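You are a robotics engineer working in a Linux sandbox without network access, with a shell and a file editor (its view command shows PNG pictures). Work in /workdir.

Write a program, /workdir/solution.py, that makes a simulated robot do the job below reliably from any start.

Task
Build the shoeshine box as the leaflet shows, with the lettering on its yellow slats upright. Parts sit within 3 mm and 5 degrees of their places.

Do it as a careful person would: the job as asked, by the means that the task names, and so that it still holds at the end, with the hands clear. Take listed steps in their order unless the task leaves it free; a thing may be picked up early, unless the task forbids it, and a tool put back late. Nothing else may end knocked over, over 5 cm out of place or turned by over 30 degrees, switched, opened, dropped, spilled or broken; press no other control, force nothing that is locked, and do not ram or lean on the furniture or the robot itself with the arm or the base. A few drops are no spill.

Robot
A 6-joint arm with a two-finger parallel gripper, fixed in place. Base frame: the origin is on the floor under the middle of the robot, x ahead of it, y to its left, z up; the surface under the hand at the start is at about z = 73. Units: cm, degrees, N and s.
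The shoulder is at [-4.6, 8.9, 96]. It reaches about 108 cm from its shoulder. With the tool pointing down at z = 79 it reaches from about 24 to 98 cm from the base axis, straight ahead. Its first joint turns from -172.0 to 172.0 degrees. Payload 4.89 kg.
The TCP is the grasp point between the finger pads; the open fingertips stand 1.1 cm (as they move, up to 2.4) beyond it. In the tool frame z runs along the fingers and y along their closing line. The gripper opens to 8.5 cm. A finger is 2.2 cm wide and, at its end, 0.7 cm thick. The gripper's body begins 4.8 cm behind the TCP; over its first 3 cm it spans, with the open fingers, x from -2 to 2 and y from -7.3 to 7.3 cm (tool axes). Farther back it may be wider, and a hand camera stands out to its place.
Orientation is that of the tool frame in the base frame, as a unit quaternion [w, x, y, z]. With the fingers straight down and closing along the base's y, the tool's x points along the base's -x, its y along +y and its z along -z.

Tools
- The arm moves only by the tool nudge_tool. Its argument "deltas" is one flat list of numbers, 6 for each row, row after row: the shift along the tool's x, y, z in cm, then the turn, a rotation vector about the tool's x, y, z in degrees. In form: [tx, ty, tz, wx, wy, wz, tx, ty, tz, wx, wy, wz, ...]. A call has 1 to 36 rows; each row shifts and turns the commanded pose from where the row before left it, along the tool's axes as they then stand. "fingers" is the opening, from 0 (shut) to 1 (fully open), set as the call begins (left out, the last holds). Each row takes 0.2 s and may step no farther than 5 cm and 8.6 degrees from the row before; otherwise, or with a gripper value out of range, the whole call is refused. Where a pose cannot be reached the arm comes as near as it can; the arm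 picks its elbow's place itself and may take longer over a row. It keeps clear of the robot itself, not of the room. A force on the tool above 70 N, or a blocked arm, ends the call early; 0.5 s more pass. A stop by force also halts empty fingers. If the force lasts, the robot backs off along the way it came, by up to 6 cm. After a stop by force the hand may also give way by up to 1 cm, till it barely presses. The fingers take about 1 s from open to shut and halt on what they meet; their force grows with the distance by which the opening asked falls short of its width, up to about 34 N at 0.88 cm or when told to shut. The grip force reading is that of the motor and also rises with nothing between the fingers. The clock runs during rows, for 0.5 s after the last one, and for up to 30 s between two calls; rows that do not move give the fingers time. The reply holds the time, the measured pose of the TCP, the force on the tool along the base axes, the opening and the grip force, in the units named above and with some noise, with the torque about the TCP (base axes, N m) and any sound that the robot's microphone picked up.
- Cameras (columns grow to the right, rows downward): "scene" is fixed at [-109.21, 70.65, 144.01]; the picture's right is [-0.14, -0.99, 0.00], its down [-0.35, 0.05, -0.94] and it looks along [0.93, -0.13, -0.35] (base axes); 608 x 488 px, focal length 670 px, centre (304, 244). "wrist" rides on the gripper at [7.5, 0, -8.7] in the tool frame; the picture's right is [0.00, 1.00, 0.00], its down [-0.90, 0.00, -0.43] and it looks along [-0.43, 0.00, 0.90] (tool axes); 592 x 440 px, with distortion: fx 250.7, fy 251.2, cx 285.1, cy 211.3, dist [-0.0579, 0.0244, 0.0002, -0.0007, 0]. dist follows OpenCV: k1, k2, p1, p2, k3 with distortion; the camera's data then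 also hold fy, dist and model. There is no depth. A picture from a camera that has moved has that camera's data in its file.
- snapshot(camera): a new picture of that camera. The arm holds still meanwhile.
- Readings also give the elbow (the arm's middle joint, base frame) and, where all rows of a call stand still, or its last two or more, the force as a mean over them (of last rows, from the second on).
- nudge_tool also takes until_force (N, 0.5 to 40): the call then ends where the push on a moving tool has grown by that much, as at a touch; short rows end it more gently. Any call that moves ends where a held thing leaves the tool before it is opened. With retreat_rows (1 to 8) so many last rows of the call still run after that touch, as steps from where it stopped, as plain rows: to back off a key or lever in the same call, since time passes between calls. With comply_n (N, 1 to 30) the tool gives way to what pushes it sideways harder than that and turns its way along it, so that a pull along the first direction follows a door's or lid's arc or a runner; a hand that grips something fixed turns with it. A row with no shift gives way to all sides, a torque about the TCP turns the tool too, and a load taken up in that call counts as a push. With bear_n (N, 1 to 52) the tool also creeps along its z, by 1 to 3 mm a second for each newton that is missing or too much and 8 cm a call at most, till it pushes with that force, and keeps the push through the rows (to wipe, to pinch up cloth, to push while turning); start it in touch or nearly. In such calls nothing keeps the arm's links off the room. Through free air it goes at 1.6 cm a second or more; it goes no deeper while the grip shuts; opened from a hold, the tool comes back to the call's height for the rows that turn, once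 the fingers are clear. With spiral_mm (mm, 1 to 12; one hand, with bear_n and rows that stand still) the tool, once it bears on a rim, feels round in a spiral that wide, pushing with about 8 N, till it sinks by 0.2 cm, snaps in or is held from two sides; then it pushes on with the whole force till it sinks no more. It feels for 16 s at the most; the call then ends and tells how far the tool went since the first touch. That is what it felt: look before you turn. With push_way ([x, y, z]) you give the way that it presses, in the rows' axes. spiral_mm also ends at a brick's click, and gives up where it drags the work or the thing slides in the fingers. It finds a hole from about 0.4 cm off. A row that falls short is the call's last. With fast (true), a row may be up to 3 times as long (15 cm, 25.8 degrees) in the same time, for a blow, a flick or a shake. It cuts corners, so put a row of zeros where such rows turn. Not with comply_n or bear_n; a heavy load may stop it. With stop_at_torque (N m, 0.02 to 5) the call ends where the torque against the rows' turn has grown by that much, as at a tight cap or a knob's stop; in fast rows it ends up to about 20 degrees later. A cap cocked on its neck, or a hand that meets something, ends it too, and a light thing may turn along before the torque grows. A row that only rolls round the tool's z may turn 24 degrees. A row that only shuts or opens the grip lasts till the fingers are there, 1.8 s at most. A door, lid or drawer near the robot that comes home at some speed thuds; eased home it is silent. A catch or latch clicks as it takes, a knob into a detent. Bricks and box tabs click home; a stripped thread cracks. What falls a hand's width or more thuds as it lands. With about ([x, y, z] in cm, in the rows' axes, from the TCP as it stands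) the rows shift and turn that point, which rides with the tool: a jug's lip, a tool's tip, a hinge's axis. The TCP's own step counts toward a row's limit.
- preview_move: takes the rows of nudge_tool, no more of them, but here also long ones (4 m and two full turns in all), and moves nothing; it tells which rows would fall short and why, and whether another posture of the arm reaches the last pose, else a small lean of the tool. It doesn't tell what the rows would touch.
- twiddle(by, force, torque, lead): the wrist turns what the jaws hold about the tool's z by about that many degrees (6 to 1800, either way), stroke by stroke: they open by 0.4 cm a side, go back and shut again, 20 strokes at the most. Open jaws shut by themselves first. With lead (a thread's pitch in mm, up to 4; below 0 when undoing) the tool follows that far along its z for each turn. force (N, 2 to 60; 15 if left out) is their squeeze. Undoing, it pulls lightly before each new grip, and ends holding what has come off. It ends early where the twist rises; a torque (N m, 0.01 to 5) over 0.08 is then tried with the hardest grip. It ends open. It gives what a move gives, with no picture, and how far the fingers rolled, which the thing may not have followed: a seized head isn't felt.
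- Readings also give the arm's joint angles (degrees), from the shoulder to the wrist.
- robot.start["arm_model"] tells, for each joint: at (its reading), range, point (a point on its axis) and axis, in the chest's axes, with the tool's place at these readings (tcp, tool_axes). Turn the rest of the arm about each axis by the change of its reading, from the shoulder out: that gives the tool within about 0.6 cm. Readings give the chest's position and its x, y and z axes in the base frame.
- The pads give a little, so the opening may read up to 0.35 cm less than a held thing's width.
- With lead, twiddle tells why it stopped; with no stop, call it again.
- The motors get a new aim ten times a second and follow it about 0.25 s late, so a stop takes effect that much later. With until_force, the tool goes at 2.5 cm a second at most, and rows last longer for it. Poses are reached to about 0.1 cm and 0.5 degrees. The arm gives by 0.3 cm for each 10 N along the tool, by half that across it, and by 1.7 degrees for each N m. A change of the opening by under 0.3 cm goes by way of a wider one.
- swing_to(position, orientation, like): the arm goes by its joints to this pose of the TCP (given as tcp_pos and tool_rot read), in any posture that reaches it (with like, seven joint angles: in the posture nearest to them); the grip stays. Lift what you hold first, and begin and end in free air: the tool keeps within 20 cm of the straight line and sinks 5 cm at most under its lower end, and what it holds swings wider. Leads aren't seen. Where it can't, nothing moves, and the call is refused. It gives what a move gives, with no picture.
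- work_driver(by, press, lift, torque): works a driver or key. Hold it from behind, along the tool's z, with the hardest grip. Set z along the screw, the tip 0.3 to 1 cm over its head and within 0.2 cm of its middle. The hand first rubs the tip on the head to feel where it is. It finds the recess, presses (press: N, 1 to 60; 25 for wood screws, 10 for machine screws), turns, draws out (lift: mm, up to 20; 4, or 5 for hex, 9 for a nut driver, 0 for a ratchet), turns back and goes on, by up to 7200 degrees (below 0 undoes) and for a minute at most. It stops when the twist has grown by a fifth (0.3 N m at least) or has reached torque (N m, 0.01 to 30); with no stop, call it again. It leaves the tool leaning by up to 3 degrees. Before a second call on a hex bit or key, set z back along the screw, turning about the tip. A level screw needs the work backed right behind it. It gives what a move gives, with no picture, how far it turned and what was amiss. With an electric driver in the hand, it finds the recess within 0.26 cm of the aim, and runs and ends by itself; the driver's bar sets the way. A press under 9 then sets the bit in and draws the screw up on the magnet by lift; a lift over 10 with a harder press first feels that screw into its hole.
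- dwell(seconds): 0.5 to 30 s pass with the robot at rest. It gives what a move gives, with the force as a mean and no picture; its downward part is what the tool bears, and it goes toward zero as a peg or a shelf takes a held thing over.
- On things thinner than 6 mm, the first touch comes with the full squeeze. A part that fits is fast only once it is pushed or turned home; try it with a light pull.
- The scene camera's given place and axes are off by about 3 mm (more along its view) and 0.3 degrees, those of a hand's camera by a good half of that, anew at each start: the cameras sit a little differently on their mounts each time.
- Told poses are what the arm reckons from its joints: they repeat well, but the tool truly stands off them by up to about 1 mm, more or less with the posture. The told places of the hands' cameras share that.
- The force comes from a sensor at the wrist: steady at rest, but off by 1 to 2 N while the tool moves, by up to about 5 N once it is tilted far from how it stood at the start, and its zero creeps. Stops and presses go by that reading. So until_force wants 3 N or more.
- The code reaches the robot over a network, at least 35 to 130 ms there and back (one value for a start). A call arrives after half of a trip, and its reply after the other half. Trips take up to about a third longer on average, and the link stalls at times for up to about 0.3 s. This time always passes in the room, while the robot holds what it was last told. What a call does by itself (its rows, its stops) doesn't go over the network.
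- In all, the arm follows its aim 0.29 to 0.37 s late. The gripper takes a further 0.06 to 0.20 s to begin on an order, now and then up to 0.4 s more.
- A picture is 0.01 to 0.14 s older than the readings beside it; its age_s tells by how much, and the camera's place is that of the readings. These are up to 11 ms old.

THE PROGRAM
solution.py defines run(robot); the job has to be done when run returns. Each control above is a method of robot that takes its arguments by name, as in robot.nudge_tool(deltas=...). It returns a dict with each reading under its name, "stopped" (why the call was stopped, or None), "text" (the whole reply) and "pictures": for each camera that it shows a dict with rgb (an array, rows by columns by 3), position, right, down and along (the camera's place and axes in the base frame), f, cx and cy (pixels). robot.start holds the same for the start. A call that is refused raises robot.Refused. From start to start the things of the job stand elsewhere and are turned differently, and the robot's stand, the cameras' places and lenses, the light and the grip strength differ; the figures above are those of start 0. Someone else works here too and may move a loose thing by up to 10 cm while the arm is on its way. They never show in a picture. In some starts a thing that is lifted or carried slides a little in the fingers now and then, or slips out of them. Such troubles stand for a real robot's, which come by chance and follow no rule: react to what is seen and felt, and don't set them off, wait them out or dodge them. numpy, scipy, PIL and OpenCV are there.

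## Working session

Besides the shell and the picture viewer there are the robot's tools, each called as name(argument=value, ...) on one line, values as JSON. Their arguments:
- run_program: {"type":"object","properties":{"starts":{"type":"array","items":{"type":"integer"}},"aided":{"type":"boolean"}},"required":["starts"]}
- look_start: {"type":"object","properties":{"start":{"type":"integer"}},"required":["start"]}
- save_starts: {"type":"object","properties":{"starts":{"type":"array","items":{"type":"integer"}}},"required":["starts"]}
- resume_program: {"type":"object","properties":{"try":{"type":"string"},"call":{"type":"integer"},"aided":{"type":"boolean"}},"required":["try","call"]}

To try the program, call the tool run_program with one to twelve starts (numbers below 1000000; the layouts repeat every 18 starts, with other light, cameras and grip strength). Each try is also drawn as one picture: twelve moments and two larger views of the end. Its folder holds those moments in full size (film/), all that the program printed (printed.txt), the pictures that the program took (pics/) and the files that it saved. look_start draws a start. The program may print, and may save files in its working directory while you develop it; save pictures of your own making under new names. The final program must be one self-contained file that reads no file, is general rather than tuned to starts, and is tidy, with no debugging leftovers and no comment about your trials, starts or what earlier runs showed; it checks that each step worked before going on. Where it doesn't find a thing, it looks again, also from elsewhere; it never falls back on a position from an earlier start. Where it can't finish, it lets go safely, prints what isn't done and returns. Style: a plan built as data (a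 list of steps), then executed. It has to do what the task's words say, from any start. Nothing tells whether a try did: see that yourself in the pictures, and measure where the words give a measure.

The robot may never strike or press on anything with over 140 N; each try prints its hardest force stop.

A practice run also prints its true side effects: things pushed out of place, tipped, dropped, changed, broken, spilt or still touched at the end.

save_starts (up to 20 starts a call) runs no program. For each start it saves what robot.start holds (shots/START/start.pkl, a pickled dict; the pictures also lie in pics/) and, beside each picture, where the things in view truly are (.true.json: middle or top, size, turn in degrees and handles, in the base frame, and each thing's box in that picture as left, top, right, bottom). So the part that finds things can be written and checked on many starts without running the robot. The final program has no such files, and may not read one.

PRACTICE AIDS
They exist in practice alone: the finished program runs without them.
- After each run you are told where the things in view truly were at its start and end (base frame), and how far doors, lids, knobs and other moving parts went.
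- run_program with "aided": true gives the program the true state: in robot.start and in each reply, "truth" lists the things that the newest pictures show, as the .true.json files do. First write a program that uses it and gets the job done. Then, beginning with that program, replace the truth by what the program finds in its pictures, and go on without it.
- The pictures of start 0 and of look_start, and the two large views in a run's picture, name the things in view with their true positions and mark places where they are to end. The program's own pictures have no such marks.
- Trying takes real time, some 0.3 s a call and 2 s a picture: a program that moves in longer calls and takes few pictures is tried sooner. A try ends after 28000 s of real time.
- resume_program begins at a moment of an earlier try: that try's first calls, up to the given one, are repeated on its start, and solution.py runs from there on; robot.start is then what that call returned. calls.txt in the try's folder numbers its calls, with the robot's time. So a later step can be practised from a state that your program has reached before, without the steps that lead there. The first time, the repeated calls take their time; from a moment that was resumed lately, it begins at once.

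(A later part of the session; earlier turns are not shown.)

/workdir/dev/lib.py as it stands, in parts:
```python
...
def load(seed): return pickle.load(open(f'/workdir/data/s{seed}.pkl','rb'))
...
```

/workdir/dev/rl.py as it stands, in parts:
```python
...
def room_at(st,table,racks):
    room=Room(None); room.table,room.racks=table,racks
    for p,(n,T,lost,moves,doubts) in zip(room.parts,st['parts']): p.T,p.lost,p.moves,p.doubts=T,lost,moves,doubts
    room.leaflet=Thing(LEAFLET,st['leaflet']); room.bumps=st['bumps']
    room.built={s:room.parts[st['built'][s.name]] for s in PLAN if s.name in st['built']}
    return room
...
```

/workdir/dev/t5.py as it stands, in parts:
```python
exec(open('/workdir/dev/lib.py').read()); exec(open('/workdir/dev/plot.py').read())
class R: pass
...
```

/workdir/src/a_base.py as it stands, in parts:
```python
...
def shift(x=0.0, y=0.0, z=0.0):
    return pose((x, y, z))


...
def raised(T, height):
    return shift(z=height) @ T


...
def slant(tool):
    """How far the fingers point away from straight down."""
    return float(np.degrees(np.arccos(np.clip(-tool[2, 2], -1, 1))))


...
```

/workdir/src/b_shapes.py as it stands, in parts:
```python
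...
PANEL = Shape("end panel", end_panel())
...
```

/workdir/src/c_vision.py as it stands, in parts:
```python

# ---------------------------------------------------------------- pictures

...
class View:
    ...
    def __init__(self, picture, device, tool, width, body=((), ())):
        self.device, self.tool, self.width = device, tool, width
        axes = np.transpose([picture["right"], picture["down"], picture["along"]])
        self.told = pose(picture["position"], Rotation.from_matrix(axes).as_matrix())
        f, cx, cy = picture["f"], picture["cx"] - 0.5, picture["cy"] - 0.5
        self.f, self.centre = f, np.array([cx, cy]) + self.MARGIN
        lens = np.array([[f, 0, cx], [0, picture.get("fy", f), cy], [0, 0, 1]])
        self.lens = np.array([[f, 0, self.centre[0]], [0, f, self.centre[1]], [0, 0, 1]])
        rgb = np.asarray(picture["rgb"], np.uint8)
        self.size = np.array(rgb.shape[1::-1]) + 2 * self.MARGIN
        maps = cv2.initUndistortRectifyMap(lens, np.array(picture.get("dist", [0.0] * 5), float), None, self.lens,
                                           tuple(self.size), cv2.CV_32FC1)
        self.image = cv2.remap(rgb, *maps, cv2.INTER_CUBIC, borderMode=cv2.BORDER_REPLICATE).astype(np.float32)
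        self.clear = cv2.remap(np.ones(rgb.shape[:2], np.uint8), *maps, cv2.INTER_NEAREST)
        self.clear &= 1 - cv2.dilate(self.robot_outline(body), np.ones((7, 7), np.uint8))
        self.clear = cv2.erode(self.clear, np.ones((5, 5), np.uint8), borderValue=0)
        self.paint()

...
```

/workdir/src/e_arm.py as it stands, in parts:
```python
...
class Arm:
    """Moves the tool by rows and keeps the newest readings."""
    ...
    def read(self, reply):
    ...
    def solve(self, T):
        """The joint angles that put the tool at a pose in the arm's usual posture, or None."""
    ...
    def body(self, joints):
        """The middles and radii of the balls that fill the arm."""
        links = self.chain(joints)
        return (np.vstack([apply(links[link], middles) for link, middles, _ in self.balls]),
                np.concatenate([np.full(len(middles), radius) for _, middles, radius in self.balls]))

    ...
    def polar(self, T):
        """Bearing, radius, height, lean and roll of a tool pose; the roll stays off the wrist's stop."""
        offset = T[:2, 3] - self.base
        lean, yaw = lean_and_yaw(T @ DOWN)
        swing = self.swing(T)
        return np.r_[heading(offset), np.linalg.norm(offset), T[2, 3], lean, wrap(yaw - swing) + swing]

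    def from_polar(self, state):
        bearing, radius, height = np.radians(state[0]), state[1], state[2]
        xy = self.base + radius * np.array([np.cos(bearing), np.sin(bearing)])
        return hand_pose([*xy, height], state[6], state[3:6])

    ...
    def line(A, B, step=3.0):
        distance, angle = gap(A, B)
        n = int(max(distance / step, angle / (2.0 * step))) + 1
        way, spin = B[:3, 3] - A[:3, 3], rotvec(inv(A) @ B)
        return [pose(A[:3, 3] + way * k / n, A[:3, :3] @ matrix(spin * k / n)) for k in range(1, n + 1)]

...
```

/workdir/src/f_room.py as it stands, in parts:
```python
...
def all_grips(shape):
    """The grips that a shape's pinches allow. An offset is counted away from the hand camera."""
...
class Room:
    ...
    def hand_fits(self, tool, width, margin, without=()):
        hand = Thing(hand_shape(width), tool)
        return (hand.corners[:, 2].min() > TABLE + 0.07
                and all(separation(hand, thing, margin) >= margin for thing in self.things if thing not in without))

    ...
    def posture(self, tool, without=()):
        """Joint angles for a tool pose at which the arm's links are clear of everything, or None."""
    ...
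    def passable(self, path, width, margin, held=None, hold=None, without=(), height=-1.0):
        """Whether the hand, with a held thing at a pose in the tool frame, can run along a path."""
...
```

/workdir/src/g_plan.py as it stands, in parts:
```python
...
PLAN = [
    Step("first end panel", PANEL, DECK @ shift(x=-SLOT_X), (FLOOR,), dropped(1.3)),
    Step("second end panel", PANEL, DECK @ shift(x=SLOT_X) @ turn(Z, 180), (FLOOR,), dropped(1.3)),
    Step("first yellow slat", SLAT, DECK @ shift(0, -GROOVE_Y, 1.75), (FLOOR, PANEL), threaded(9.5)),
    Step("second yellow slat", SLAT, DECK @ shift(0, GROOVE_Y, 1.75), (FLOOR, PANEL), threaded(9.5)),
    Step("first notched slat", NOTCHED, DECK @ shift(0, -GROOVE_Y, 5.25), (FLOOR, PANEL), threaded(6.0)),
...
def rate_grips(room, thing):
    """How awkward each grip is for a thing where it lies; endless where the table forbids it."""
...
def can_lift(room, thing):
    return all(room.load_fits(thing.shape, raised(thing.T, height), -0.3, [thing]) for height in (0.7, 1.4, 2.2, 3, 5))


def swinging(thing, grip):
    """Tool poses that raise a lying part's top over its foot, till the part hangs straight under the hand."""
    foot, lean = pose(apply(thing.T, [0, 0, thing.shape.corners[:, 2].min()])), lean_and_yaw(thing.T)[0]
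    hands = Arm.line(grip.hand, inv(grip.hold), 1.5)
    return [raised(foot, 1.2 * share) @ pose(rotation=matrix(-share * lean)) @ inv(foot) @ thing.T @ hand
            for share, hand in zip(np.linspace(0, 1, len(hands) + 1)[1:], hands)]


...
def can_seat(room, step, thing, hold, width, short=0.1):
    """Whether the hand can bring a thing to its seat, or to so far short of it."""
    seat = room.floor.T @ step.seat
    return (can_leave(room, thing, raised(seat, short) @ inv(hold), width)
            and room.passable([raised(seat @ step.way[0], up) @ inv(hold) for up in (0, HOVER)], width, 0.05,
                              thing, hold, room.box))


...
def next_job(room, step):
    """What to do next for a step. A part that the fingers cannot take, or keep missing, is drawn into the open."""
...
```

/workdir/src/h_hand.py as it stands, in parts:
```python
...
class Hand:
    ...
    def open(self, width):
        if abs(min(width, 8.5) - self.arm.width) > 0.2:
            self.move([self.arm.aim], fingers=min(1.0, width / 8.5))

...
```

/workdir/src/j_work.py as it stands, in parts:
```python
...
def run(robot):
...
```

View /workdir/runs/018_start57/film.png

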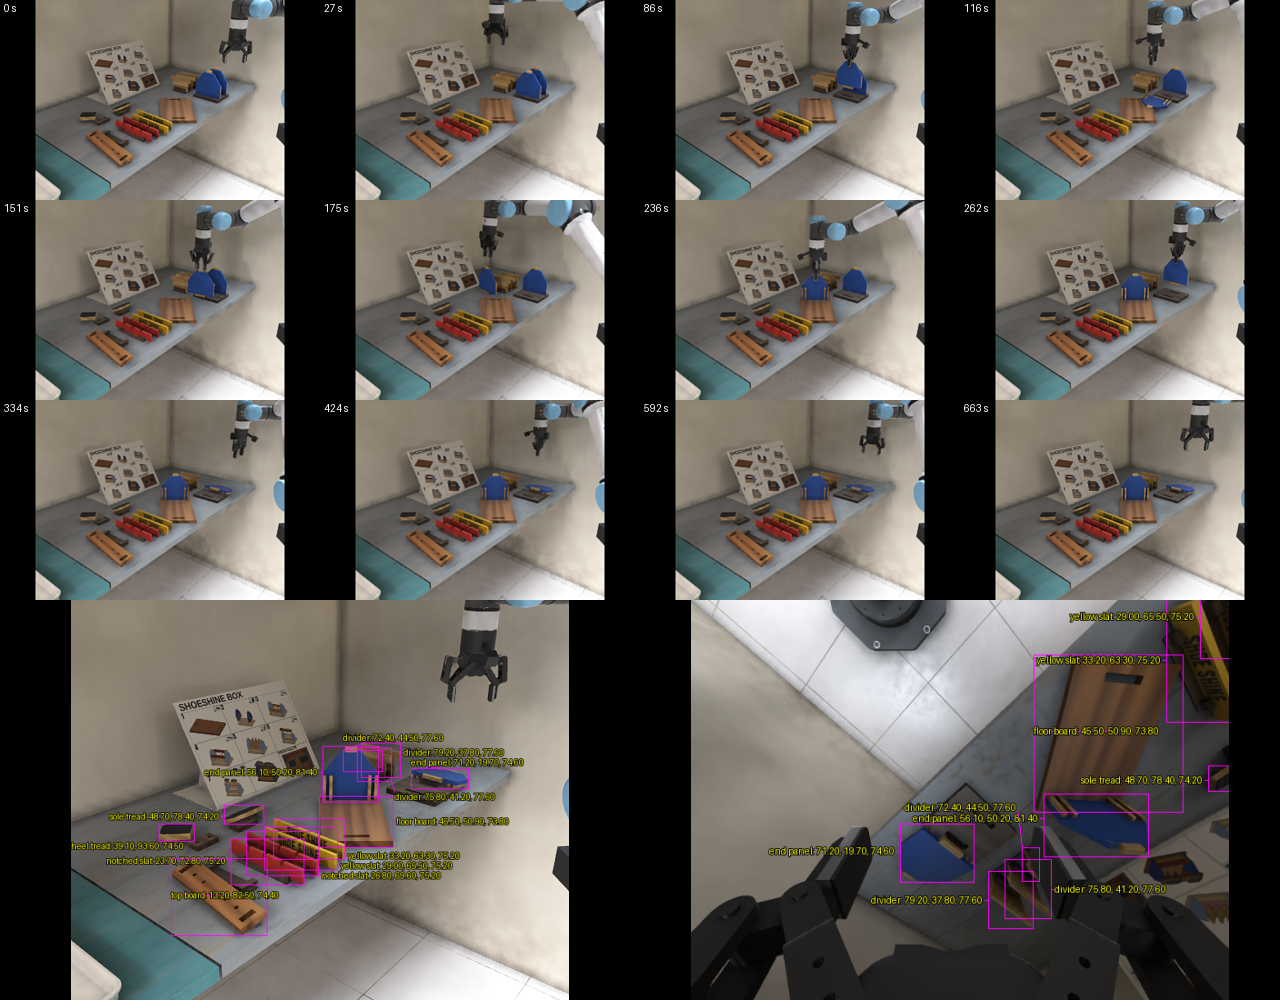

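```bash
cd /workdir && for s in 54 55 56 58 59; do echo == $s; grep -E "DROP|TRUTH|NOTE|JOB|found|closed|bite" runs/018_start$s/log.txt | cut -c1-150 | head -34; done
```

```text
== 54
[23] first end panel JOB insert end panel [60.5 23.9 81.3] tilt 0 cost 0.0 w 1.2 3.2 slant 0 0s
[33]   closed 1.19 [-0.31  0.3   0.16] [ 0.1  -0.04  0.01]
[36]   load [(0.47, 113), (0.77, 132)] [-0.01 -0.   -0.02] [ 0.   0.1 -0. ] bite 3.53
[38] DROP end panel [51.6 35.5 94.8]
[39] TRUTH end panel [31.0, 17.3, 63.2] -45.0 173 off [-34.79  -1.28 -18.08]
[40] TRUTH end panel [19.5, 17.8, 4.4] 45.0 116 off [-46.29  -0.78 -76.88]
[41] NOTE first end panel: the end panel slipped out of the fingers
[74] TRUTH end panel [19.8, 18.0, 4.4] 43.0 115 off [-45.99  -0.58 -76.88]
[89] first end panel JOB insert end panel [65.8 18.6 81.3] tilt 0 cost 0.0 w 1.2 3.2 slant 0 0s
[100]   closed 1.19 [0.04 0.05 0.31] [-0.04  0.   -0.02]
[103]   load [(0.48, 113), (0.79, 131)] [-0.03 -0.   -0.04] [ 0.  -0.2  0. ] bite 3.52
[108]   load [(0.44, 112), (0.86, 201)] [-0.08 -0.01  0.01] [ 0.1 -0.2 -0.1] bite 3.51
[120]   load [(0.44, 106), (0.9, 151)] [-0.04 -0.01 -0.02] [ 0.  -0.1 -0. ] bite 3.53
[157] TRUTH end panel [20.1, 18.3, 4.2] 43.0 114 off [-34.33 -12.77 -77.12]
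[171] NOTE second end panel: the end panel is not to be found
[199] TRUTH end panel [20.4, 18.5, 4.1] 43.0 113 off [-34.03 -12.55 -77.22]
[226] NOTE second end panel: the end panel is not to be found
[250] TRUTH end panel [20.7, 18.8, 4.0] 43.0 112 off [-33.72 -12.26 -77.33]
[281] NOTE second end panel: the end panel is not to be found
[300] TRUTH end panel [21.0, 19.0, 3.9] 43.0 112 off [-33.43 -12.07 -77.42]
[336] NOTE second end panel: the end panel is not to be found
[346] TRUTH end panel [21.2, 19.3, 3.8] 43.0 111 off [-33.26 -11.77 -77.55]
[385] TRUTH end panel [21.5, 19.4, 3.7] 43.0 110 off [-32.94 -11.67 -77.63]
[391] NOTE second end panel: the end panel is not to be found
[432] TRUTH end panel [21.7, 19.7, 3.7] 43.0 110 off [-32.75 -11.37 -77.64]
[446] NOTE second end panel: the end panel is not to be found
[468] TRUTH end panel [22.0, 19.8, 3.6] 43.0 109 off [-32.43 -11.26 -77.72]
[501] NOTE second end panel: the end panel is not to be found
[507] TRUTH end panel [22.2, 20.1, 3.6] 43.0 109 off [-32.23 -10.97 -77.73]
[550] TRUTH end panel [22.5, 20.3, 3.5] 44.0 108 off [-31.94 -10.77 -77.82]
[556] NOTE second end panel: the end panel is not to be found
[598] TRUTH end panel [22.8, 20.5, 3.4] 43.0 108 off [-31.64 -10.57 -77.93]
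[611] NOTE second end panel: the end panel is not to be found
[653] TRUTH end panel [23.1, 20.8, 3.4] 44.0 107 off [-31.33 -10.27 -77.93]
== 55
[23] first end panel JOB insert end panel [46.4 23.8 81.3] tilt 0 cost 0.0 w 1.2 3.2 slant 0 0s
[33]   closed 1.19 [-0.07  0.17  0.71] [ 0.1  -0.09 -0.01]
[36]   load [(0.52, 113), (0.77, 127)] [-0.01  0.   -0.03] [-0.  -0.1  0. ] bite 3.51
[38] DROP end panel [42.2 32.7 95.6]
[39] TRUTH end panel [25.3, 5.9, 61.8] -34.0 114 off [-26.37 -12.61 -19.52]
[40] TRUTH end panel [-14.8, -69.9, 7.6] -25.0 137 off [-66.47 -88.41 -73.72]
[41] TRUTH end panel [-21.4, -61.4, 1.0] 32.0 90 off [-73.07 -79.91 -80.32]
[41] NOTE first end panel: the end panel slipped out of the fingers
[89] first end panel JOB insert end panel [51.7 18.5 81.3] tilt 0 cost 0.0 w 1.2 3.2 slant 0 0s
[100]   closed 1.19 [ 0.26 -0.12  0.57] [0.02 0.01 0.03]
[103]   load [(0.5, 113), (0.76, 127)] [ 0.01  0.   -0.01] [-0.   0.1  0. ] bite 3.54
[104] TRUTH end panel [45.3, 44.7, 92.6] 167.0 0 off [-0.06 -0.08 -0.66]
[108]   load [(0.68, 76), (0.82, 196)] [-0.11 -0.01  0.87] [ 0.  -0.6 -0.1] bite 2.66
[109] TRUTH end panel [45.7, 44.9, 83.3] 166.0 1 off [0.03 0.07 0.25]
[118]   load [(0.7, 75), (0.84, 144)] [-0.06 -0.01 -0.21] [ 0.  -0.2 -0.1] bite 2.87
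[169] NOTE second end panel: the end panel is not to be found
[224] NOTE second end panel: the end panel is not to be found
[279] NOTE second end panel: the end panel is not to be found
[334] NOTE second end panel: the end panel is not to be found
[389] NOTE second end panel: the end panel is not to be found
[444] NOTE second end panel: the end panel is not to be found
[499] NOTE second end panel: the end panel is not to be found
[554] NOTE second end panel: the end panel is not to be found
[609] NOTE second end panel: the end panel is not to be found
[649] NOTE second end panel: the arm was stopped on its way
[651] NOTE Not done: second end panel
== 56
[23] first end panel JOB insert end panel [57.1 27.4 81.3] tilt 0 cost 0.0 w 1.2 3.2 slant 0 0s
[33]   closed 1.2 [-1.16  0.77  0.26] [ 0.06 -0.06  0.07]
[36]   load [(0.64, 74), (0.78, 129)] [-0.03 -0.01 -0.02] [ 0.  -0.2 -0. ] bite 3.59
[37] DROP end panel [55.1 29.9 87.8]
[38] TRUTH end panel [48.3, 40.6, 75.6] -116.0 90 off [ -6.81  10.67 -12.18]
[40] NOTE first end panel: the end panel slipped out of the fingers
[50]   found end panel [48.4 40.6 75.5] 110 up [ 1.   -0.   -0.01] 0.76
[50] first end panel JOB insert end panel [48.4 40.6 75.5] tilt 90 cost 0.8 w 3.0 5.0 slant 0 0s
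[62]   closed 3.0 [-0.35  0.24  0.12] [ 0.02 -0.07  0.01]
[63] TRUTH end panel [54.9, 33.0, 84.3] -51.0 11 off [ 1.01 -1.15 -0.05]
[67]   load [(0.76, 180), (0.89, 124)] [ 1.51 -0.05  0.16] [ 0.4 11.1  0.1] bite 0.49
[71]   load [(0.79, 179), (0.77, 206)] [-0.09  0.01 -0.06] [-0.1 -0.5  0. ] bite 0.57
[82]   load [(0.8, 131), (0.79, 153)] [-0.    0.03  0.02] [-0.3  0.1  0. ] bite 0.54
[86] second end panel JOB insert end panel [62.4 22.1 81.3] tilt 0 cost 0.0 w 1.2 3.2 slant 0 0s
[98]   closed 1.2 [-0.91  2.   -0.06] [-0.03  0.01 -0.14]
[101]   load [(0.7, 76), (0.79, 128)] [ 0.01 -0.01 -0.05] [ 0.   0.1 -0. ] bite 3.41
[103] DROP end panel [48.3 38.8 93.5]
[104] TRUTH end panel [37.5, 40.4, 75.6] -63.0 90 off [-15.07  -2.21  -5.75]
[106] NOTE second end panel: the end panel slipped out of the fingers
[116]   found end panel [37.6 40.4 75.5] -147 up [ 1.  0. -0.] 0.77
[116] second end panel JOB insert end panel [37.6 40.4 75.5] tilt 90 cost 0.8 w 3.0 5.0 slant 0 0s
[128]   closed 3.0 [-0.27  0.33  0.17] [0.02 0.04 0.05]
[129] TRUTH end panel [47.7, 38.5, 84.4] -11.0 13 off [ 1.84 -0.33  0.04]
[133]   load [(0.77, 181), (0.87, 126)] [ 1.77 -0.05  0.09] [ 0.3 13.4  0. ] bite 0.5
[138]   load [(0.69, 181), (0.77, 129)] [0.09 0.02 0.02] [-0.2 -0.   0. ] bite 0.48
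[148]   load [(0.68, 135), (0.69, 80)] [ 0.04  0.   -0.02] [-0.  -0.1  0. ] bite 0.51
[164] NOTE The shoeshine box is built.
== 58
[23] first end panel JOB insert end panel [42.9 20.3 81.3] tilt 0 cost 0.0 w 1.2 3.2 slant 0 0s
[34]   closed 1.18 [ 0.24  1.06 -0.48] [-0.04 -0.02 -0.04]
[37]   load [(0.5, 115), (0.76, 128)] [ 0.03 -0.01  0.  ] [ 0.   0.3 -0. ] bite 3.46
[39] DROP end panel [37.1 29.8 95.4]
[40] TRUTH end panel [35.8, 15.1, 75.1] -25.0 92 off [-12.46   0.07  -6.17]
[40] TRUTH end panel [47.6, 15.6, 81.4] -45.0 6 off [-0.66  0.57  0.13]
[41] TRUTH end panel [35.8, 15.2, 75.0] -45.0 90 off [-12.46   0.17  -6.27]
[42] NOTE first end panel: the end panel slipped out of the fingers
[52]   found end panel [35.9 15.2 75. ] -38 up [-0.99  0.12 -0.01] 0.68
[52] first end panel JOB insert end panel [48.3 15.  81.3] tilt 0 cost 0.0 w 1.2 3.2 slant 0 1s
[62]   closed 1.18 [-0.4   0.83 -0.34] [ 0.01 -0.06 -0.14]
[65]   load [(0.4, 114), (0.76, 128)] [ 0.02 -0.   -0.05] [-0. -0. -0.] bite 3.4
[69]   load [(0.41, 116), (0.8, 107)] [ 0.08 -0.01  0.11] [ 0.   0.1 -0. ] bite 3.29
[79]   load [(0.4, 116), (0.84, 74)] [ 0.03 -0.   -0.07] [-0. -0. -0.] bite 3.36
[83] second end panel JOB drag end panel [35.9 15.2 75. ] tilt 89 [-3.83 -3.21  0.  ] 1s
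[92] TRUTH end panel [35.5, 14.8, 74.8] 17.0 103 off [-0.44 -0.41 -0.15]
[102]   found end panel [35.6 14.8 74.8] 18 up [-0.97  0.1  -0.22] 0.76
[102] second end panel JOB drag end panel [35.6 14.8 74.8] tilt 77 [-1.39 -7.88  0.  ] 0s
[110] TRUTH end panel [34.5, 13.7, 74.3] 23.0 105 off [-1.08 -1.1  -0.43]
[142]   found end panel [34.5 13.7 74.7] 40 up [-0.95 -0.04 -0.3 ] 0.5
[142] second end panel JOB drag end panel [34.5 13.7 74.7] tilt 73 [-2.82 -1.03  0.  ] 0s
[183]   found end panel [34.4 13.5 75.1] -156 up [ 0.96 -0.03 -0.27] 0.41
[183] second end panel JOB drag end panel [34.4 13.5 75.1] tilt 75 [-1.5 -2.6  0. ] 0s
[193] TRUTH end panel [33.7, 12.8, 73.9] 31.0 108 off [-0.6  -0.73 -1.11]
[241] NOTE second end panel: the end panel is not to be found
[296]   found end panel [33.6 12.7 74.3] 33 up [-0.97 -0.03 -0.24] 0.49
[296] second end panel JOB drag end panel [33.6 12.7 74.3] tilt 76 [-0.52 -2.95  0.  ] 0s
[337]   found end panel [33.4 12.6 74.3] 35 up [-0.97 -0.05 -0.23] 0.5
[337] second end panel JOB drag end panel [33.4 12.6 74.3] tilt 77 [ 0.87 -4.92  0.  ] 0s
[346] TRUTH end panel [30.8, 14.7, 68.2] 45.0 90 off [-2.68  2.22 -5.89]
[394] NOTE second end panel: the end panel is not to be found
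[449] NOTE second end panel: the end panel is not to be found
[504] NOTE second end panel: the end panel is not to be found
[559] NOTE second end panel: the end panel is not to be found
== 59
[23] first end panel JOB insert end panel [60.6 24.  81.3] tilt 0 cost 0.0 w 1.2 3.2 slant 0 0s
[33]   closed 1.2 [0.33 0.19 0.4 ] [ 0.08 -0.13  0.05]
[36]   load [(0.49, 112), (0.78, 130)] [ 0.    0.01 -0.03] [-0.  -0.   0.1] bite 3.58
[38] DROP end panel [60.2 25.8 91.1]
[39] TRUTH end panel [61.2, 31.5, 83.1] -27.0 40 off [ 1.06  5.47 -7.96]
[40] TRUTH end panel [55.4, 36.4, 75.6] -13.0 90 off [ -4.74  10.37 -15.46]
[41] NOTE first end panel: the end panel slipped out of the fingers
[51]   found end panel [55.4 36.4 75.5] -123 up [1. 0. 0.] 0.78
[51] first end panel JOB insert end panel [55.4 36.4 75.5] tilt 90 cost 0.8 w 3.0 5.0 slant 0 0s
[61]   closed 2.99 [ 0.44 -0.15 -0.09] [-0.01  0.02  0.06]
[62] TRUTH end panel [58.1, 27.4, 83.9] -74.0 6 off [ 0.32 -0.96 -0.39]
[66]   load [(0.8, 183), (0.87, 125)] [ 0.88 -0.05  0.57] [0.4 5.8 0. ] bite 0.3
[66] NOTE first end panel: the end panel slid in the fingers
[66] NOTE there is no clear way
[70]   load [(0.8, 184), (0.83, 125)] [ 0.08 -0.04  0.02] [ 0.3  0.2 -0. ] bite 0.27
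[87] first end panel JOB insert end panel [39.  45.  80.9] tilt 0 cost 0.0 w 1.2 3.2 slant 0 0s
[97]   closed 1.2 [ 0.39 -0.36  0.42] [-0.06 -0.05  0.12]
[100]   load [(0.69, 76), (0.81, 129)] [-0.03  0.   -0.07] [ 0.  -0.4  0. ] bite 3.7
[104]   load [(0.56, 75), (0.88, 105)] [ 0.03 -0.01  0.03] [ 0.1  0.1 -0.1] bite 3.66
[114]   load [(0.59, 75), (0.84, 58)] [ 0.04 -0.01  0.04] [ 0.   0.1 -0.1] bite 3.62
[118] second end panel JOB insert end panel [65.9 18.7 81.3] tilt 0 cost 0.0 w 1.2 3.2 slant 0 0s
[129]   closed 1.2 [0.08 0.14 0.62] [-0.08 -0.09 -0.15]
[132]   load [(0.65, 77), (0.77, 129)] [-0.04  0.   -0.01] [-0.  -0.4  0. ] bite 3.36
[134] DROP end panel [63.6 25.1 93.1]
[135] TRUTH end panel [47.9, -5.6, 37.5] -27.0 101 off [ -1.79 -42.37 -43.85]
[136] TRUTH end panel [47.5, -6.8, 7.9] -27.0 87 off [ -2.19 -43.57 -73.45]
[137] TRUTH end panel [47.7, -6.5, 7.4] -27.0 90 off [ -1.99 -43.27 -73.95]
[137] NOTE second end panel: the end panel slipped out of the fingers
[185] NOTE second end panel: the end panel is not to be found
[240] NOTE second end panel: the end panel is not to be found
[295] NOTE second end panel: the end panel is not to be found
[350] NOTE second end panel: the end panel is not to be found
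[405] NOTE second end panel: the end panel is not to be found
[460] NOTE second end panel: the end panel is not to be found
```

```bash
cd /workdir && cat > dev/walls.py <<'EOF'
exec(open('/workdir/dev/lib.py').read())
ims=[]
for s in map(int,sys.argv[1:]):
    st=pickle.load(open(f'/workdir/shots/{s}/start.pkl','rb')); p=st['pictures']['scene']
    im=cv2.resize(np.ascontiguousarray(p['rgb'][:,:,::-1]),None,fx=1.3,fy=1.3)
    R=np.array([p['right'],p['down'],p['along']]); o=np.array(p['position'])
    def pr(u,v,z=73):
        q=R@(np.array([(u+v)/2**.5,(v-u)/2**.5,z])-o); return (int(1.3*(p['f']*q[0]/q[2]+p['cx'])),int(1.3*(p['f']*q[1]/q[2]+p['cy'])))
    for u in range(-80,81,20): cv2.line(im,pr(u,30),pr(u,130),(0,255,0),1); cv2.putText(im,str(u),pr(u,28),0,.4,(0,0,255))
    for v in range(30,131,20): cv2.line(im,pr(-80,v),pr(80,v),(255,0,0),1); cv2.putText(im,str(v),pr(82,v),0,.4,(0,0,255))
    ims.append(im[100:560])
cv2.imwrite('/workdir/v/w.png',np.vstack([np.hstack(ims[i:i+2]) for i in range(0,len(ims),2)]))
EOF
python dev/walls.py 3 4 0 1
```

```text
(no output)
```

View /workdir/v/w.png

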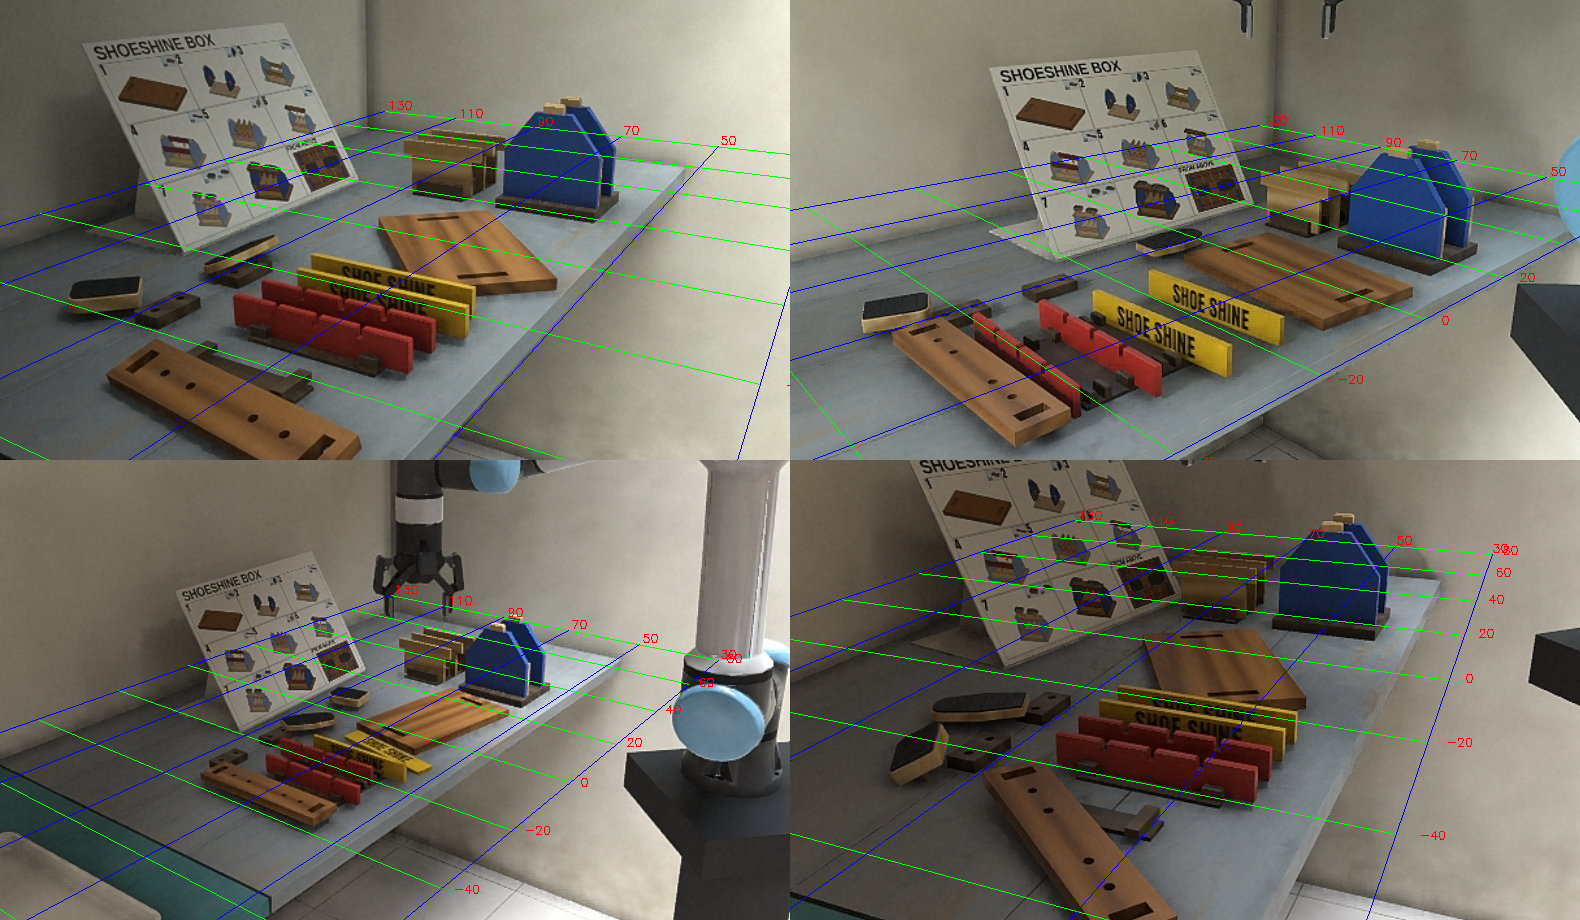

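```bash
cd /workdir && cat dev/rl.py | head -60; tail -5 runs/018_start55/log.txt | cut -c1-250; sed -n 1,141p src/e_arm.py
```

```text
# replays check_load on saved shots: rl.py RUN...
import sys; _a=sys.argv[1:]; sys.argv=sys.argv[:1]; __name__='x'
exec(open('/workdir/dev/show.py').read())
import types
def rebuild(run):
    states,table,racks,cams=pickle.load(open(f'/workdir/runs/{run}/states.pkl','rb'))
    C={}
    for k,(m,b) in cams.items():
        c=Camera(None); c.mount=m; c.balance=b
        c.belief=(m,certainty(0.02,0.1,lever=32*Z) if k=='wrist' else certainty(0.12,0.3,lever=apply(inv(next(s for s in shots(run).values() if s["camera"]=="scene")["told"]),next(p[1] for p in states[max(states)]["parts"] if p[0]=="floor board")[:3,3]))); C[k]=c
    return states,table,racks,C
def room_at(st,table,racks):
    room=Room(None); room.table,room.racks=table,racks
    for p,(n,T,lost,moves,doubts) in zip(room.parts,st['parts']): p.T,p.lost,p.moves,p.doubts=T,lost,moves,doubts
    room.leaflet=Thing(LEAFLET,st['leaflet']); room.bumps=st['bumps']
    room.built={s:room.parts[st['built'][s.name]] for s in PLAN if s.name in st['built']}
    return room
def eyes_at(st,table,racks,C,tool):
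    room=room_at(st,table,racks); arm=types.SimpleNamespace(tool=tool); hand=Hand(arm,room)
    if st['held']:
        hand.held=room.parts[st['held'][0]]; hand.grip=Grip(**{'swings':False,**st['held'][1]}); hand.held.T=tool@hand.grip.hold
    e=Eyes(None,hand); e.cameras=C; return e
def view_of(s,C):
    v=mkview(s); v.device=C[s['camera']]; return v
def delta(A,B,shape): return (apply(B,shape.middle)-apply(A,shape.middle)).round(2), np.degrees(rotvec(B@inv(A))).round(1)
if _a and _a[0]!='lib':
  only=os.environ.get('ONLY')
  for run in _a:
    S=shots(run); states,table,racks,C=rebuild(run); calls=sorted(S); chain=None; last=None
    for c,d in zip(calls,calls[1:]):
        st=states[c]
        if not st['held']: chain=None; continue
        if d==c+1 and S[d]['camera']=='scene':
            e=eyes_at(st,table,racks,C,S[c]['tool']); h=e.hand
            if only and only not in h.held.shape.name: continue
            H0=h.grip.hold
            if chain is None: first=H0; chain=(H0,h.grip.bite); print()
            flip=min(h.held.shape.flips,key=lambda f:gap(chain[0]@f,H0)[1]); first=first@flip
            h.grip.hold,h.grip.bite=chain[0]@flip,chain[1]; h.held.T=S[c]['tool']@h.grip.hold
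            views=[view_of(S[c],C),view_of(S[d],C)]; t=time.time()
            e.check_load(views); chain=(h.grip.hold,h.grip.bite)
            nxt=states[calls[calls.index(d)+1]] if d!=calls[-1] else None
            old=nxt['held'][1]['hold'] if nxt and nxt['held'] else None
            if old is not None: old=min((old@f for f in h.held.shape.flips),key=lambda T:gap(T,first)[1])
            print(run[-2:],d,h.held.shape.name[:7],'pitch',round(heading(-S[c]['tool'][2,[2,0]])),'new',*delta(first,h.grip.hold,h.held.shape),[round(float(agreement(h.held,[v],e.room.things)[0]),2) for v in views],'old',*(delta(first,old,h.held.shape) if old is not None else ()),f'{time.time()-t:.1f}s')
[609] NOTE second end panel: the end panel is not to be found
[609]   let_go
[649] NOTE second end panel: the arm was stopped on its way
[651] NOTE Not done: second end panel
[651] cpu 382 pictures 307


# ---------------------------------------------------------------- the arm

class Arm:
    """Moves the tool by rows and keeps the newest readings."""

    def __init__(self, robot):
        self.robot = robot
        model = robot.start["arm_model"]
        self.used = [i for i, axis in enumerate(model["axis"]) if np.any(axis)]
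        chest = pose(robot.start["chest position"], np.transpose(robot.start["chest axes"]))
        self.axes = unit(np.array(model["axis"])[self.used] @ chest[:3, :3].T)
        self.pivots = apply(chest, np.array(model["point"])[self.used])
        self.zero = np.radians(model["at"])[self.used]
        self.limits = np.radians(model["range"])[self.used]
        tool = Rotation.from_matrix(np.transpose(model["tool_axes"])).as_matrix()
        self.home = chest @ pose(model["tcp"], tool)
        self.base = self.pivots[0, :2]
        wrist = self.pivots[4] + self.axes[4] * ((self.pivots[5] - self.pivots[4]) @ self.axes[4])
        self.wrist, self.side = apply(inv(self.home), wrist), (wrist - self.pivots[0]) @ self.axes[1]
        self.balls = self.link_balls(wrist)
        self.read(robot.start)
        self.aim, self.stop = self.tool.copy(), ""

    def read(self, reply):
        w, x, y, z = reply["tool_rot"]
        self.reply = reply
        self.tool = pose(reply["tcp_pos"], Rotation.from_quat([x, y, z, w]).as_matrix())
        self.joints = np.radians(reply["joint angles"])[self.used]
        self.width = reply["gripper_width"]
        self.force = np.array(reply.get("mean force", reply["force"]), float)
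        self.torque = np.array(reply["ft_torque"], float)

    def link_balls(self, third):
        """Balls that fill the arm's links, as (link, middle, radius)."""
        _, shoulder, elbow, first, second, flange = self.pivots
        side = self.axes[1] * ((shoulder - elbow) @ self.axes[1])
        rods = [(1, shoulder, elbow + side, 6.0), (2, elbow, first, 4.6), (2, first - 3 * unit(second - first), second, 4.4),
                (4, second - 3 * unit(third - second), third, 4.4), (4, third - 3 * unit(flange - third), flange, 4.2)]
        return [(link, np.linspace(a, b, int(np.linalg.norm(b - a) / 4) + 2), radius) for link, a, b, radius in rods]

    def chain(self, joints):
        """The pose that each link has moved by, from the shoulder out."""
        links, T = [], np.eye(4)
        for axis, pivot, angle in zip(self.axes, self.pivots, joints - self.zero):
            R = matrix(axis * angle)
            T = T @ pose(pivot - R @ pivot, R)
            links.append(T)
        return links

    def solve(self, T):
        """The joint angles that put the tool at a pose in the arm's usual posture, or None."""
        swing, roll = self.swing(T) - self.swing(self.home), self.polar(T)[6] - self.polar(self.home)[6]
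        joints = self.zero + np.radians([swing, 0, 0, 0, 0, swing - roll])
        for _ in range(14):
            links = np.array(self.chain(joints))
            reached = links[-1] @ self.home
            miss = np.r_[T[:3, 3] - reached[:3, 3], 30 * cv2.Rodrigues(T[:3, :3] @ reached[:3, :3].T)[0].ravel()]
            if np.abs(miss).max() < 0.05:
                joints[5] = np.radians(wrap(np.degrees(joints[5])))
                low, high = np.degrees([joints - self.limits[:, 0], self.limits[:, 1] - joints])
                return joints if (low > [3, 3, 10, 3, 190, 3]).all() and (high > [3, 3, 7, 3, 12, 3]).all() else None
            axes = np.einsum("nij,nj->ni", links[:, :3, :3], self.axes)
            pivots = np.einsum("nij,nj->ni", links[:, :3, :3], self.pivots) + links[:, :3, 3]
            rates = np.c_[np.cross(axes, reached[:3, 3] - pivots), 30 * axes].T
            step = np.linalg.solve(rates.T @ rates + 0.5 * np.eye(6), rates.T @ miss)
            joints = joints + step / max(1.0, np.abs(step).max() / 0.5)
        return None

    def body(self, joints):
        """The middles and radii of the balls that fill the arm."""
        links = self.chain(joints)
        return (np.vstack([apply(links[link], middles) for link, middles, _ in self.balls]),
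                np.concatenate([np.full(len(middles), radius) for _, middles, radius in self.balls]))

    def swing(self, T):
        """The first joint's angle for a tool pose."""
        offset = apply(T, self.wrist)[:2] - self.base
        return heading(offset) - np.degrees(np.arcsin(min(1.0, self.side / np.linalg.norm(offset))))

    def polar(self, T):
        """Bearing, radius, height, lean and roll of a tool pose; the roll stays off the wrist's stop."""
        offset = T[:2, 3] - self.base
        lean, yaw = lean_and_yaw(T @ DOWN)
        swing = self.swing(T)
        return np.r_[heading(offset), np.linalg.norm(offset), T[2, 3], lean, wrap(yaw - swing) + swing]

    def from_polar(self, state):
        bearing, radius, height = np.radians(state[0]), state[1], state[2]
        xy = self.base + radius * np.array([np.cos(bearing), np.sin(bearing)])
        return hand_pose([*xy, height], state[6], state[3:6])

    def arc(self, A, B):
        """Poses from A to B that go round the robot's base."""
        a, b = self.polar(A), self.polar(B)
        length = np.hypot(np.radians(b[0] - a[0]) * max(a[1], b[1]), np.linalg.norm((b - a)[1:3]))
        angle = np.hypot(b[6] - a[6], np.degrees(np.linalg.norm((b - a)[3:6])))
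        n = int(max(length / 3.5, angle / 7.0)) + 1
        return [self.from_polar(a + (b - a) * k / n) for k in range(1, n + 1)]

    @staticmethod
    def line(A, B, step=3.0):
        distance, angle = gap(A, B)
        n = int(max(distance / step, angle / (2.0 * step))) + 1
        way, spin = B[:3, 3] - A[:3, 3], rotvec(inv(A) @ B)
        return [pose(A[:3, 3] + way * k / n, A[:3, :3] @ matrix(spin * k / n)) for k in range(1, n + 1)]

    def follow(self, path, **options):
        """Runs through the poses; tells whether the last one was reached without a stop."""
        self.stop = ""
        for first in range(0, len(path), 36):
            poses = [self.aim] + path[first:first + 36]
            steps = [inv(here) @ there for here, there in zip(poses, poses[1:])]
            rows = [float(value) for step in steps for value in (*step[:3, 3], *np.degrees(rotvec(step)))]
            try:
                self.read(self.robot.nudge_tool(deltas=rows, **options))
            except self.robot.Refused as refusal:
                raise Trouble(f"a move was refused: {refusal}") from refusal
            self.aim, self.stop = poses[-1], self.reply["stopped"] or ""
            distance, angle = gap(self.tool, self.aim)
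            if "row's line" in self.stop:
                poses = [T for here, there in zip(poses, poses[1:]) for T in self.line(here, there, 0.04)]
                self.aim = min(poses, key=lambda T: np.dot(gap(T, self.tool), (1.0, 0.02)))
                return False
            if self.stop or distance > 3.0 or angle > 8.0:
                self.aim = self.tool.copy()
                return False
        return True

    def rest(self, rows=3, **options):
        return self.follow([self.aim] * rows, **options)

    def trim(self):
        """In free air, takes out what a stop has left between the pose asked for and the pose reached."""
        for _ in range(2):
            goal, (distance, angle) = self.aim, gap(self.tool, self.aim)
            if distance < 0.17 and angle < 0.55:
                break
            self.aim = pose(self.tool[:3, 3], (self.tool if angle >= 0.55 else goal)[:3, :3])
            self.follow(self.line(self.aim, goal) + [goal])
```

```bash
cd /workdir && grep -E "^(64[5-9]|65[01]) " runs/018_start55/moves.txt | cut -c1-200; cat > dev/rp.py <<'EOF'
# planner replay: rp.py RUN CALL stepidx  (also usable as lib)
import sys; _b=sys.argv[1:]; sys.argv=['x','lib']
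exec(open('/workdir/dev/rl.py').read())
def plan_room(run,call):
    states,table,racks,cams=pickle.load(open(f'/workdir/runs/{run}/states.pkl','rb'))
    c=min(k for k in states if k>=call); room=room_at(states[c],table,racks)
    r=types.SimpleNamespace(start=pickle.load(open(f'/workdir/shots/{int(run.split("start")[1])%18}/start.pkl','rb')))
    room.arm=Arm(r)
    if hasattr(room,'fence'): room.map_reach()
    return room
def why(room,th,step,n=12):
    costs=rate_grips(room,th); G=all_grips(th.shape); print(th.shape.name,th.middle,th.T[2,:3],'lift',can_lift(room,th),'finite',np.isfinite(costs).sum())
    for i in np.argsort(costs)[:min(n,np.isfinite(costs).sum())]:
        g=G[i]; tool=th.T@g.hand
        print(f'{costs[i]:.1f} w{g.width} o{g.opening:.1f} b{g.bite:.2f} slant {slant(tool):.0f}','swing',g.swings and room.passable(swinging(th,g)[::3],g.width,0.1,without=[th]),
          'fits',[int(room.hand_fits(tool@shift(z=-b),g.opening,0.15)) for b in (0,1.5,3,5,8)],'post',[int(room.posture(T) is not None) for T in (tool,tool@shift(z=-5),raised(tool,3.5))],
          'seat',[bool(can_seat(room,step,th,g.hold@f,g.width)) for f in step.shape.flips])
if _b and _b[0]!='lib':
    room=plan_room(_b[0],int(_b[1])); step=PLAN[int(_b[2])]
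    for th in room.loose:
        if th.shape is step.shape: why(room,th,step)
    t=time.time(); job=next_job(room,step); print(job.action,job.thing.shape.name,job.grip and (job.grip.cost,job.grip.width,job.grip.bite),job.given[-1] if job.action=='drag' else '',round(time.time()-t))
EOF
python dev/rp.py 018_start58 84 1; python dev/rp.py 018_start57 147 1
```

```text
645 1691.2 35 {} [63.75, 32.36, 104.0] [0.32, 0.39, -0.33] [-0.06, 0.1, -0.05] 8.47 
647 1695.5 17 {} [39.29, 62.08, 104.04] [0.13, 0.68, 0.11] [-0.06, 0.06, -0.05] 8.47 
649 1713.1 19 {} [-5.1, 57.94, 104.09] [0.17, 0.1, -0.39] [-0.05, 0.03, -0.06] 8.47 
650 1719.2 27 {} [-10.19, 45.32, 104.97] [0.5, 0.0, -0.1] [-0.05, 0.08, -0.05] 8.47 
651 1720.5 3 {'until_force': 9.0} [-10.22, 45.33, 104.97] [0.12, 0.41, -0.15] [-0.09, 0.03, -0.04] 8.47 
end panel [35.949 15.211 74.982] [-0.993  0.117 -0.014] lift True finite 36
0.3 w3.0 o5.0 b1.10 slant 7 swing False fits [1, 1, 1, 1, 1] post [0, 0, 0] seat [True]
0.3 w3.0 o5.0 b1.10 slant 7 swing False fits [1, 1, 1, 1, 1] post [0, 0, 0] seat [False]
1.1 w3.0 o5.3 b1.10 slant 1 swing False fits [1, 1, 1, 1, 1] post [0, 0, 0] seat [False]
1.1 w3.0 o5.3 b1.10 slant 1 swing False fits [1, 1, 1, 1, 1] post [0, 0, 0] seat [True]
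1.1 w3.0 o5.0 b0.95 slant 7 swing False fits [1, 1, 1, 1, 1] post [0, 0, 0] seat [False]
1.1 w3.0 o5.0 b0.95 slant 7 swing False fits [1, 1, 1, 1, 1] post [0, 0, 0] seat [True]
1.3 w3.0 o4.2 b1.10 slant 7 swing False fits [1, 1, 1, 1, 1] post [0, 0, 0] seat [True]
1.3 w3.0 o4.2 b1.10 slant 7 swing False fits [1, 1, 1, 1, 1] post [0, 0, 0] seat [False]
1.7 w3.0 o5.3 b1.10 slant 15 swing False fits [1, 1, 1, 1, 1] post [0, 0, 0] seat [False]
1.7 w3.0 o5.3 b1.10 slant 15 swing False fits [1, 1, 1, 1, 1] post [0, 0, 0] seat [True]
1.9 w3.0 o5.3 b0.95 slant 1 swing False fits [1, 1, 1, 1, 1] post [0, 0, 0] seat [False]
1.9 w3.0 o5.3 b0.95 slant 1 swing False fits [1, 1, 1, 1, 1] post [0, 0, 0] seat [True]
drag end panel None [-3.83  -3.214  0.   ] 5
end panel [69.143 21.616 74.902] [-0.972  0.006 -0.233] lift True finite 0
park sole tread (7.05, 5.7, 0.35000000000000003)  6
```

```bash
cd /workdir && grep -E " \[-?[0-9.]+, [0-9.]+, 10[34]\.[0-9]+\]" runs/018_start55/moves.txt | awk '{print $1,$3,$5,$6,$7}' | awk '$3+0==0 || 1' | grep -E "\[(-4|-5|-3)\." | head -30; cat > /tmp/x.py <<'EOF'
import sys; sys.argv=['x','lib']
exec(open('/workdir/dev/rp.py').read())
room=plan_room('018_start58',84); th=[p for p in room.loose if p.shape is PANEL][0]; arm=room.arm
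c=rate_grips(room,th); g=all_grips(PANEL)[c.argmin()]; tool=th.T@g.hand
print(tool[:3,3],arm.polar(tool)[:2],arm.solve(tool),np.degrees(arm.limits).T)
for r in (30,33,36,39,42):
    s=arm.polar(tool); s[1]=r; j=arm.solve(arm.from_polar(s)); print(r,None if j is None else np.degrees(j).round(), None if j is None else (arm.body(j)[0][:,2]-arm.body(j)[1]).min())
EOF
python /tmp/x.py
```

```text
74 19 [-4.8, 60.68, 104.04]
154 19 [-4.63, 61.23, 104.1]
209 19 [-4.67, 60.84, 104.1]
264 19 [-4.72, 60.48, 104.07]
319 19 [-4.76, 60.07, 104.03]
374 19 [-4.89, 59.79, 104.06]
429 19 [-4.9, 59.38, 104.11]
484 19 [-4.92, 59.06, 104.06]
539 19 [-4.99, 58.66, 104.06]
594 19 [-5.04, 58.31, 104.07]
649 19 [-5.1, 57.94, 104.09]
[30.051  9.711 77.109] [22.019 25.954] None [[-170.  -95.    2.  -66. -170. -175.]
 [ 170.  112.  164.  273.  170.  175.]]
30 None None
33 [  1.  10. 153. 169.  94. -44.] 87.02747934957577
36 [  3.  13. 148. 166.  95. -42.] 87.02478338206474
39 [  5.  15. 144. 164.  95. -40.] 87.02167164386638
42 [  6.  18. 139. 162.  95. -39.] 87.02061789485515
```

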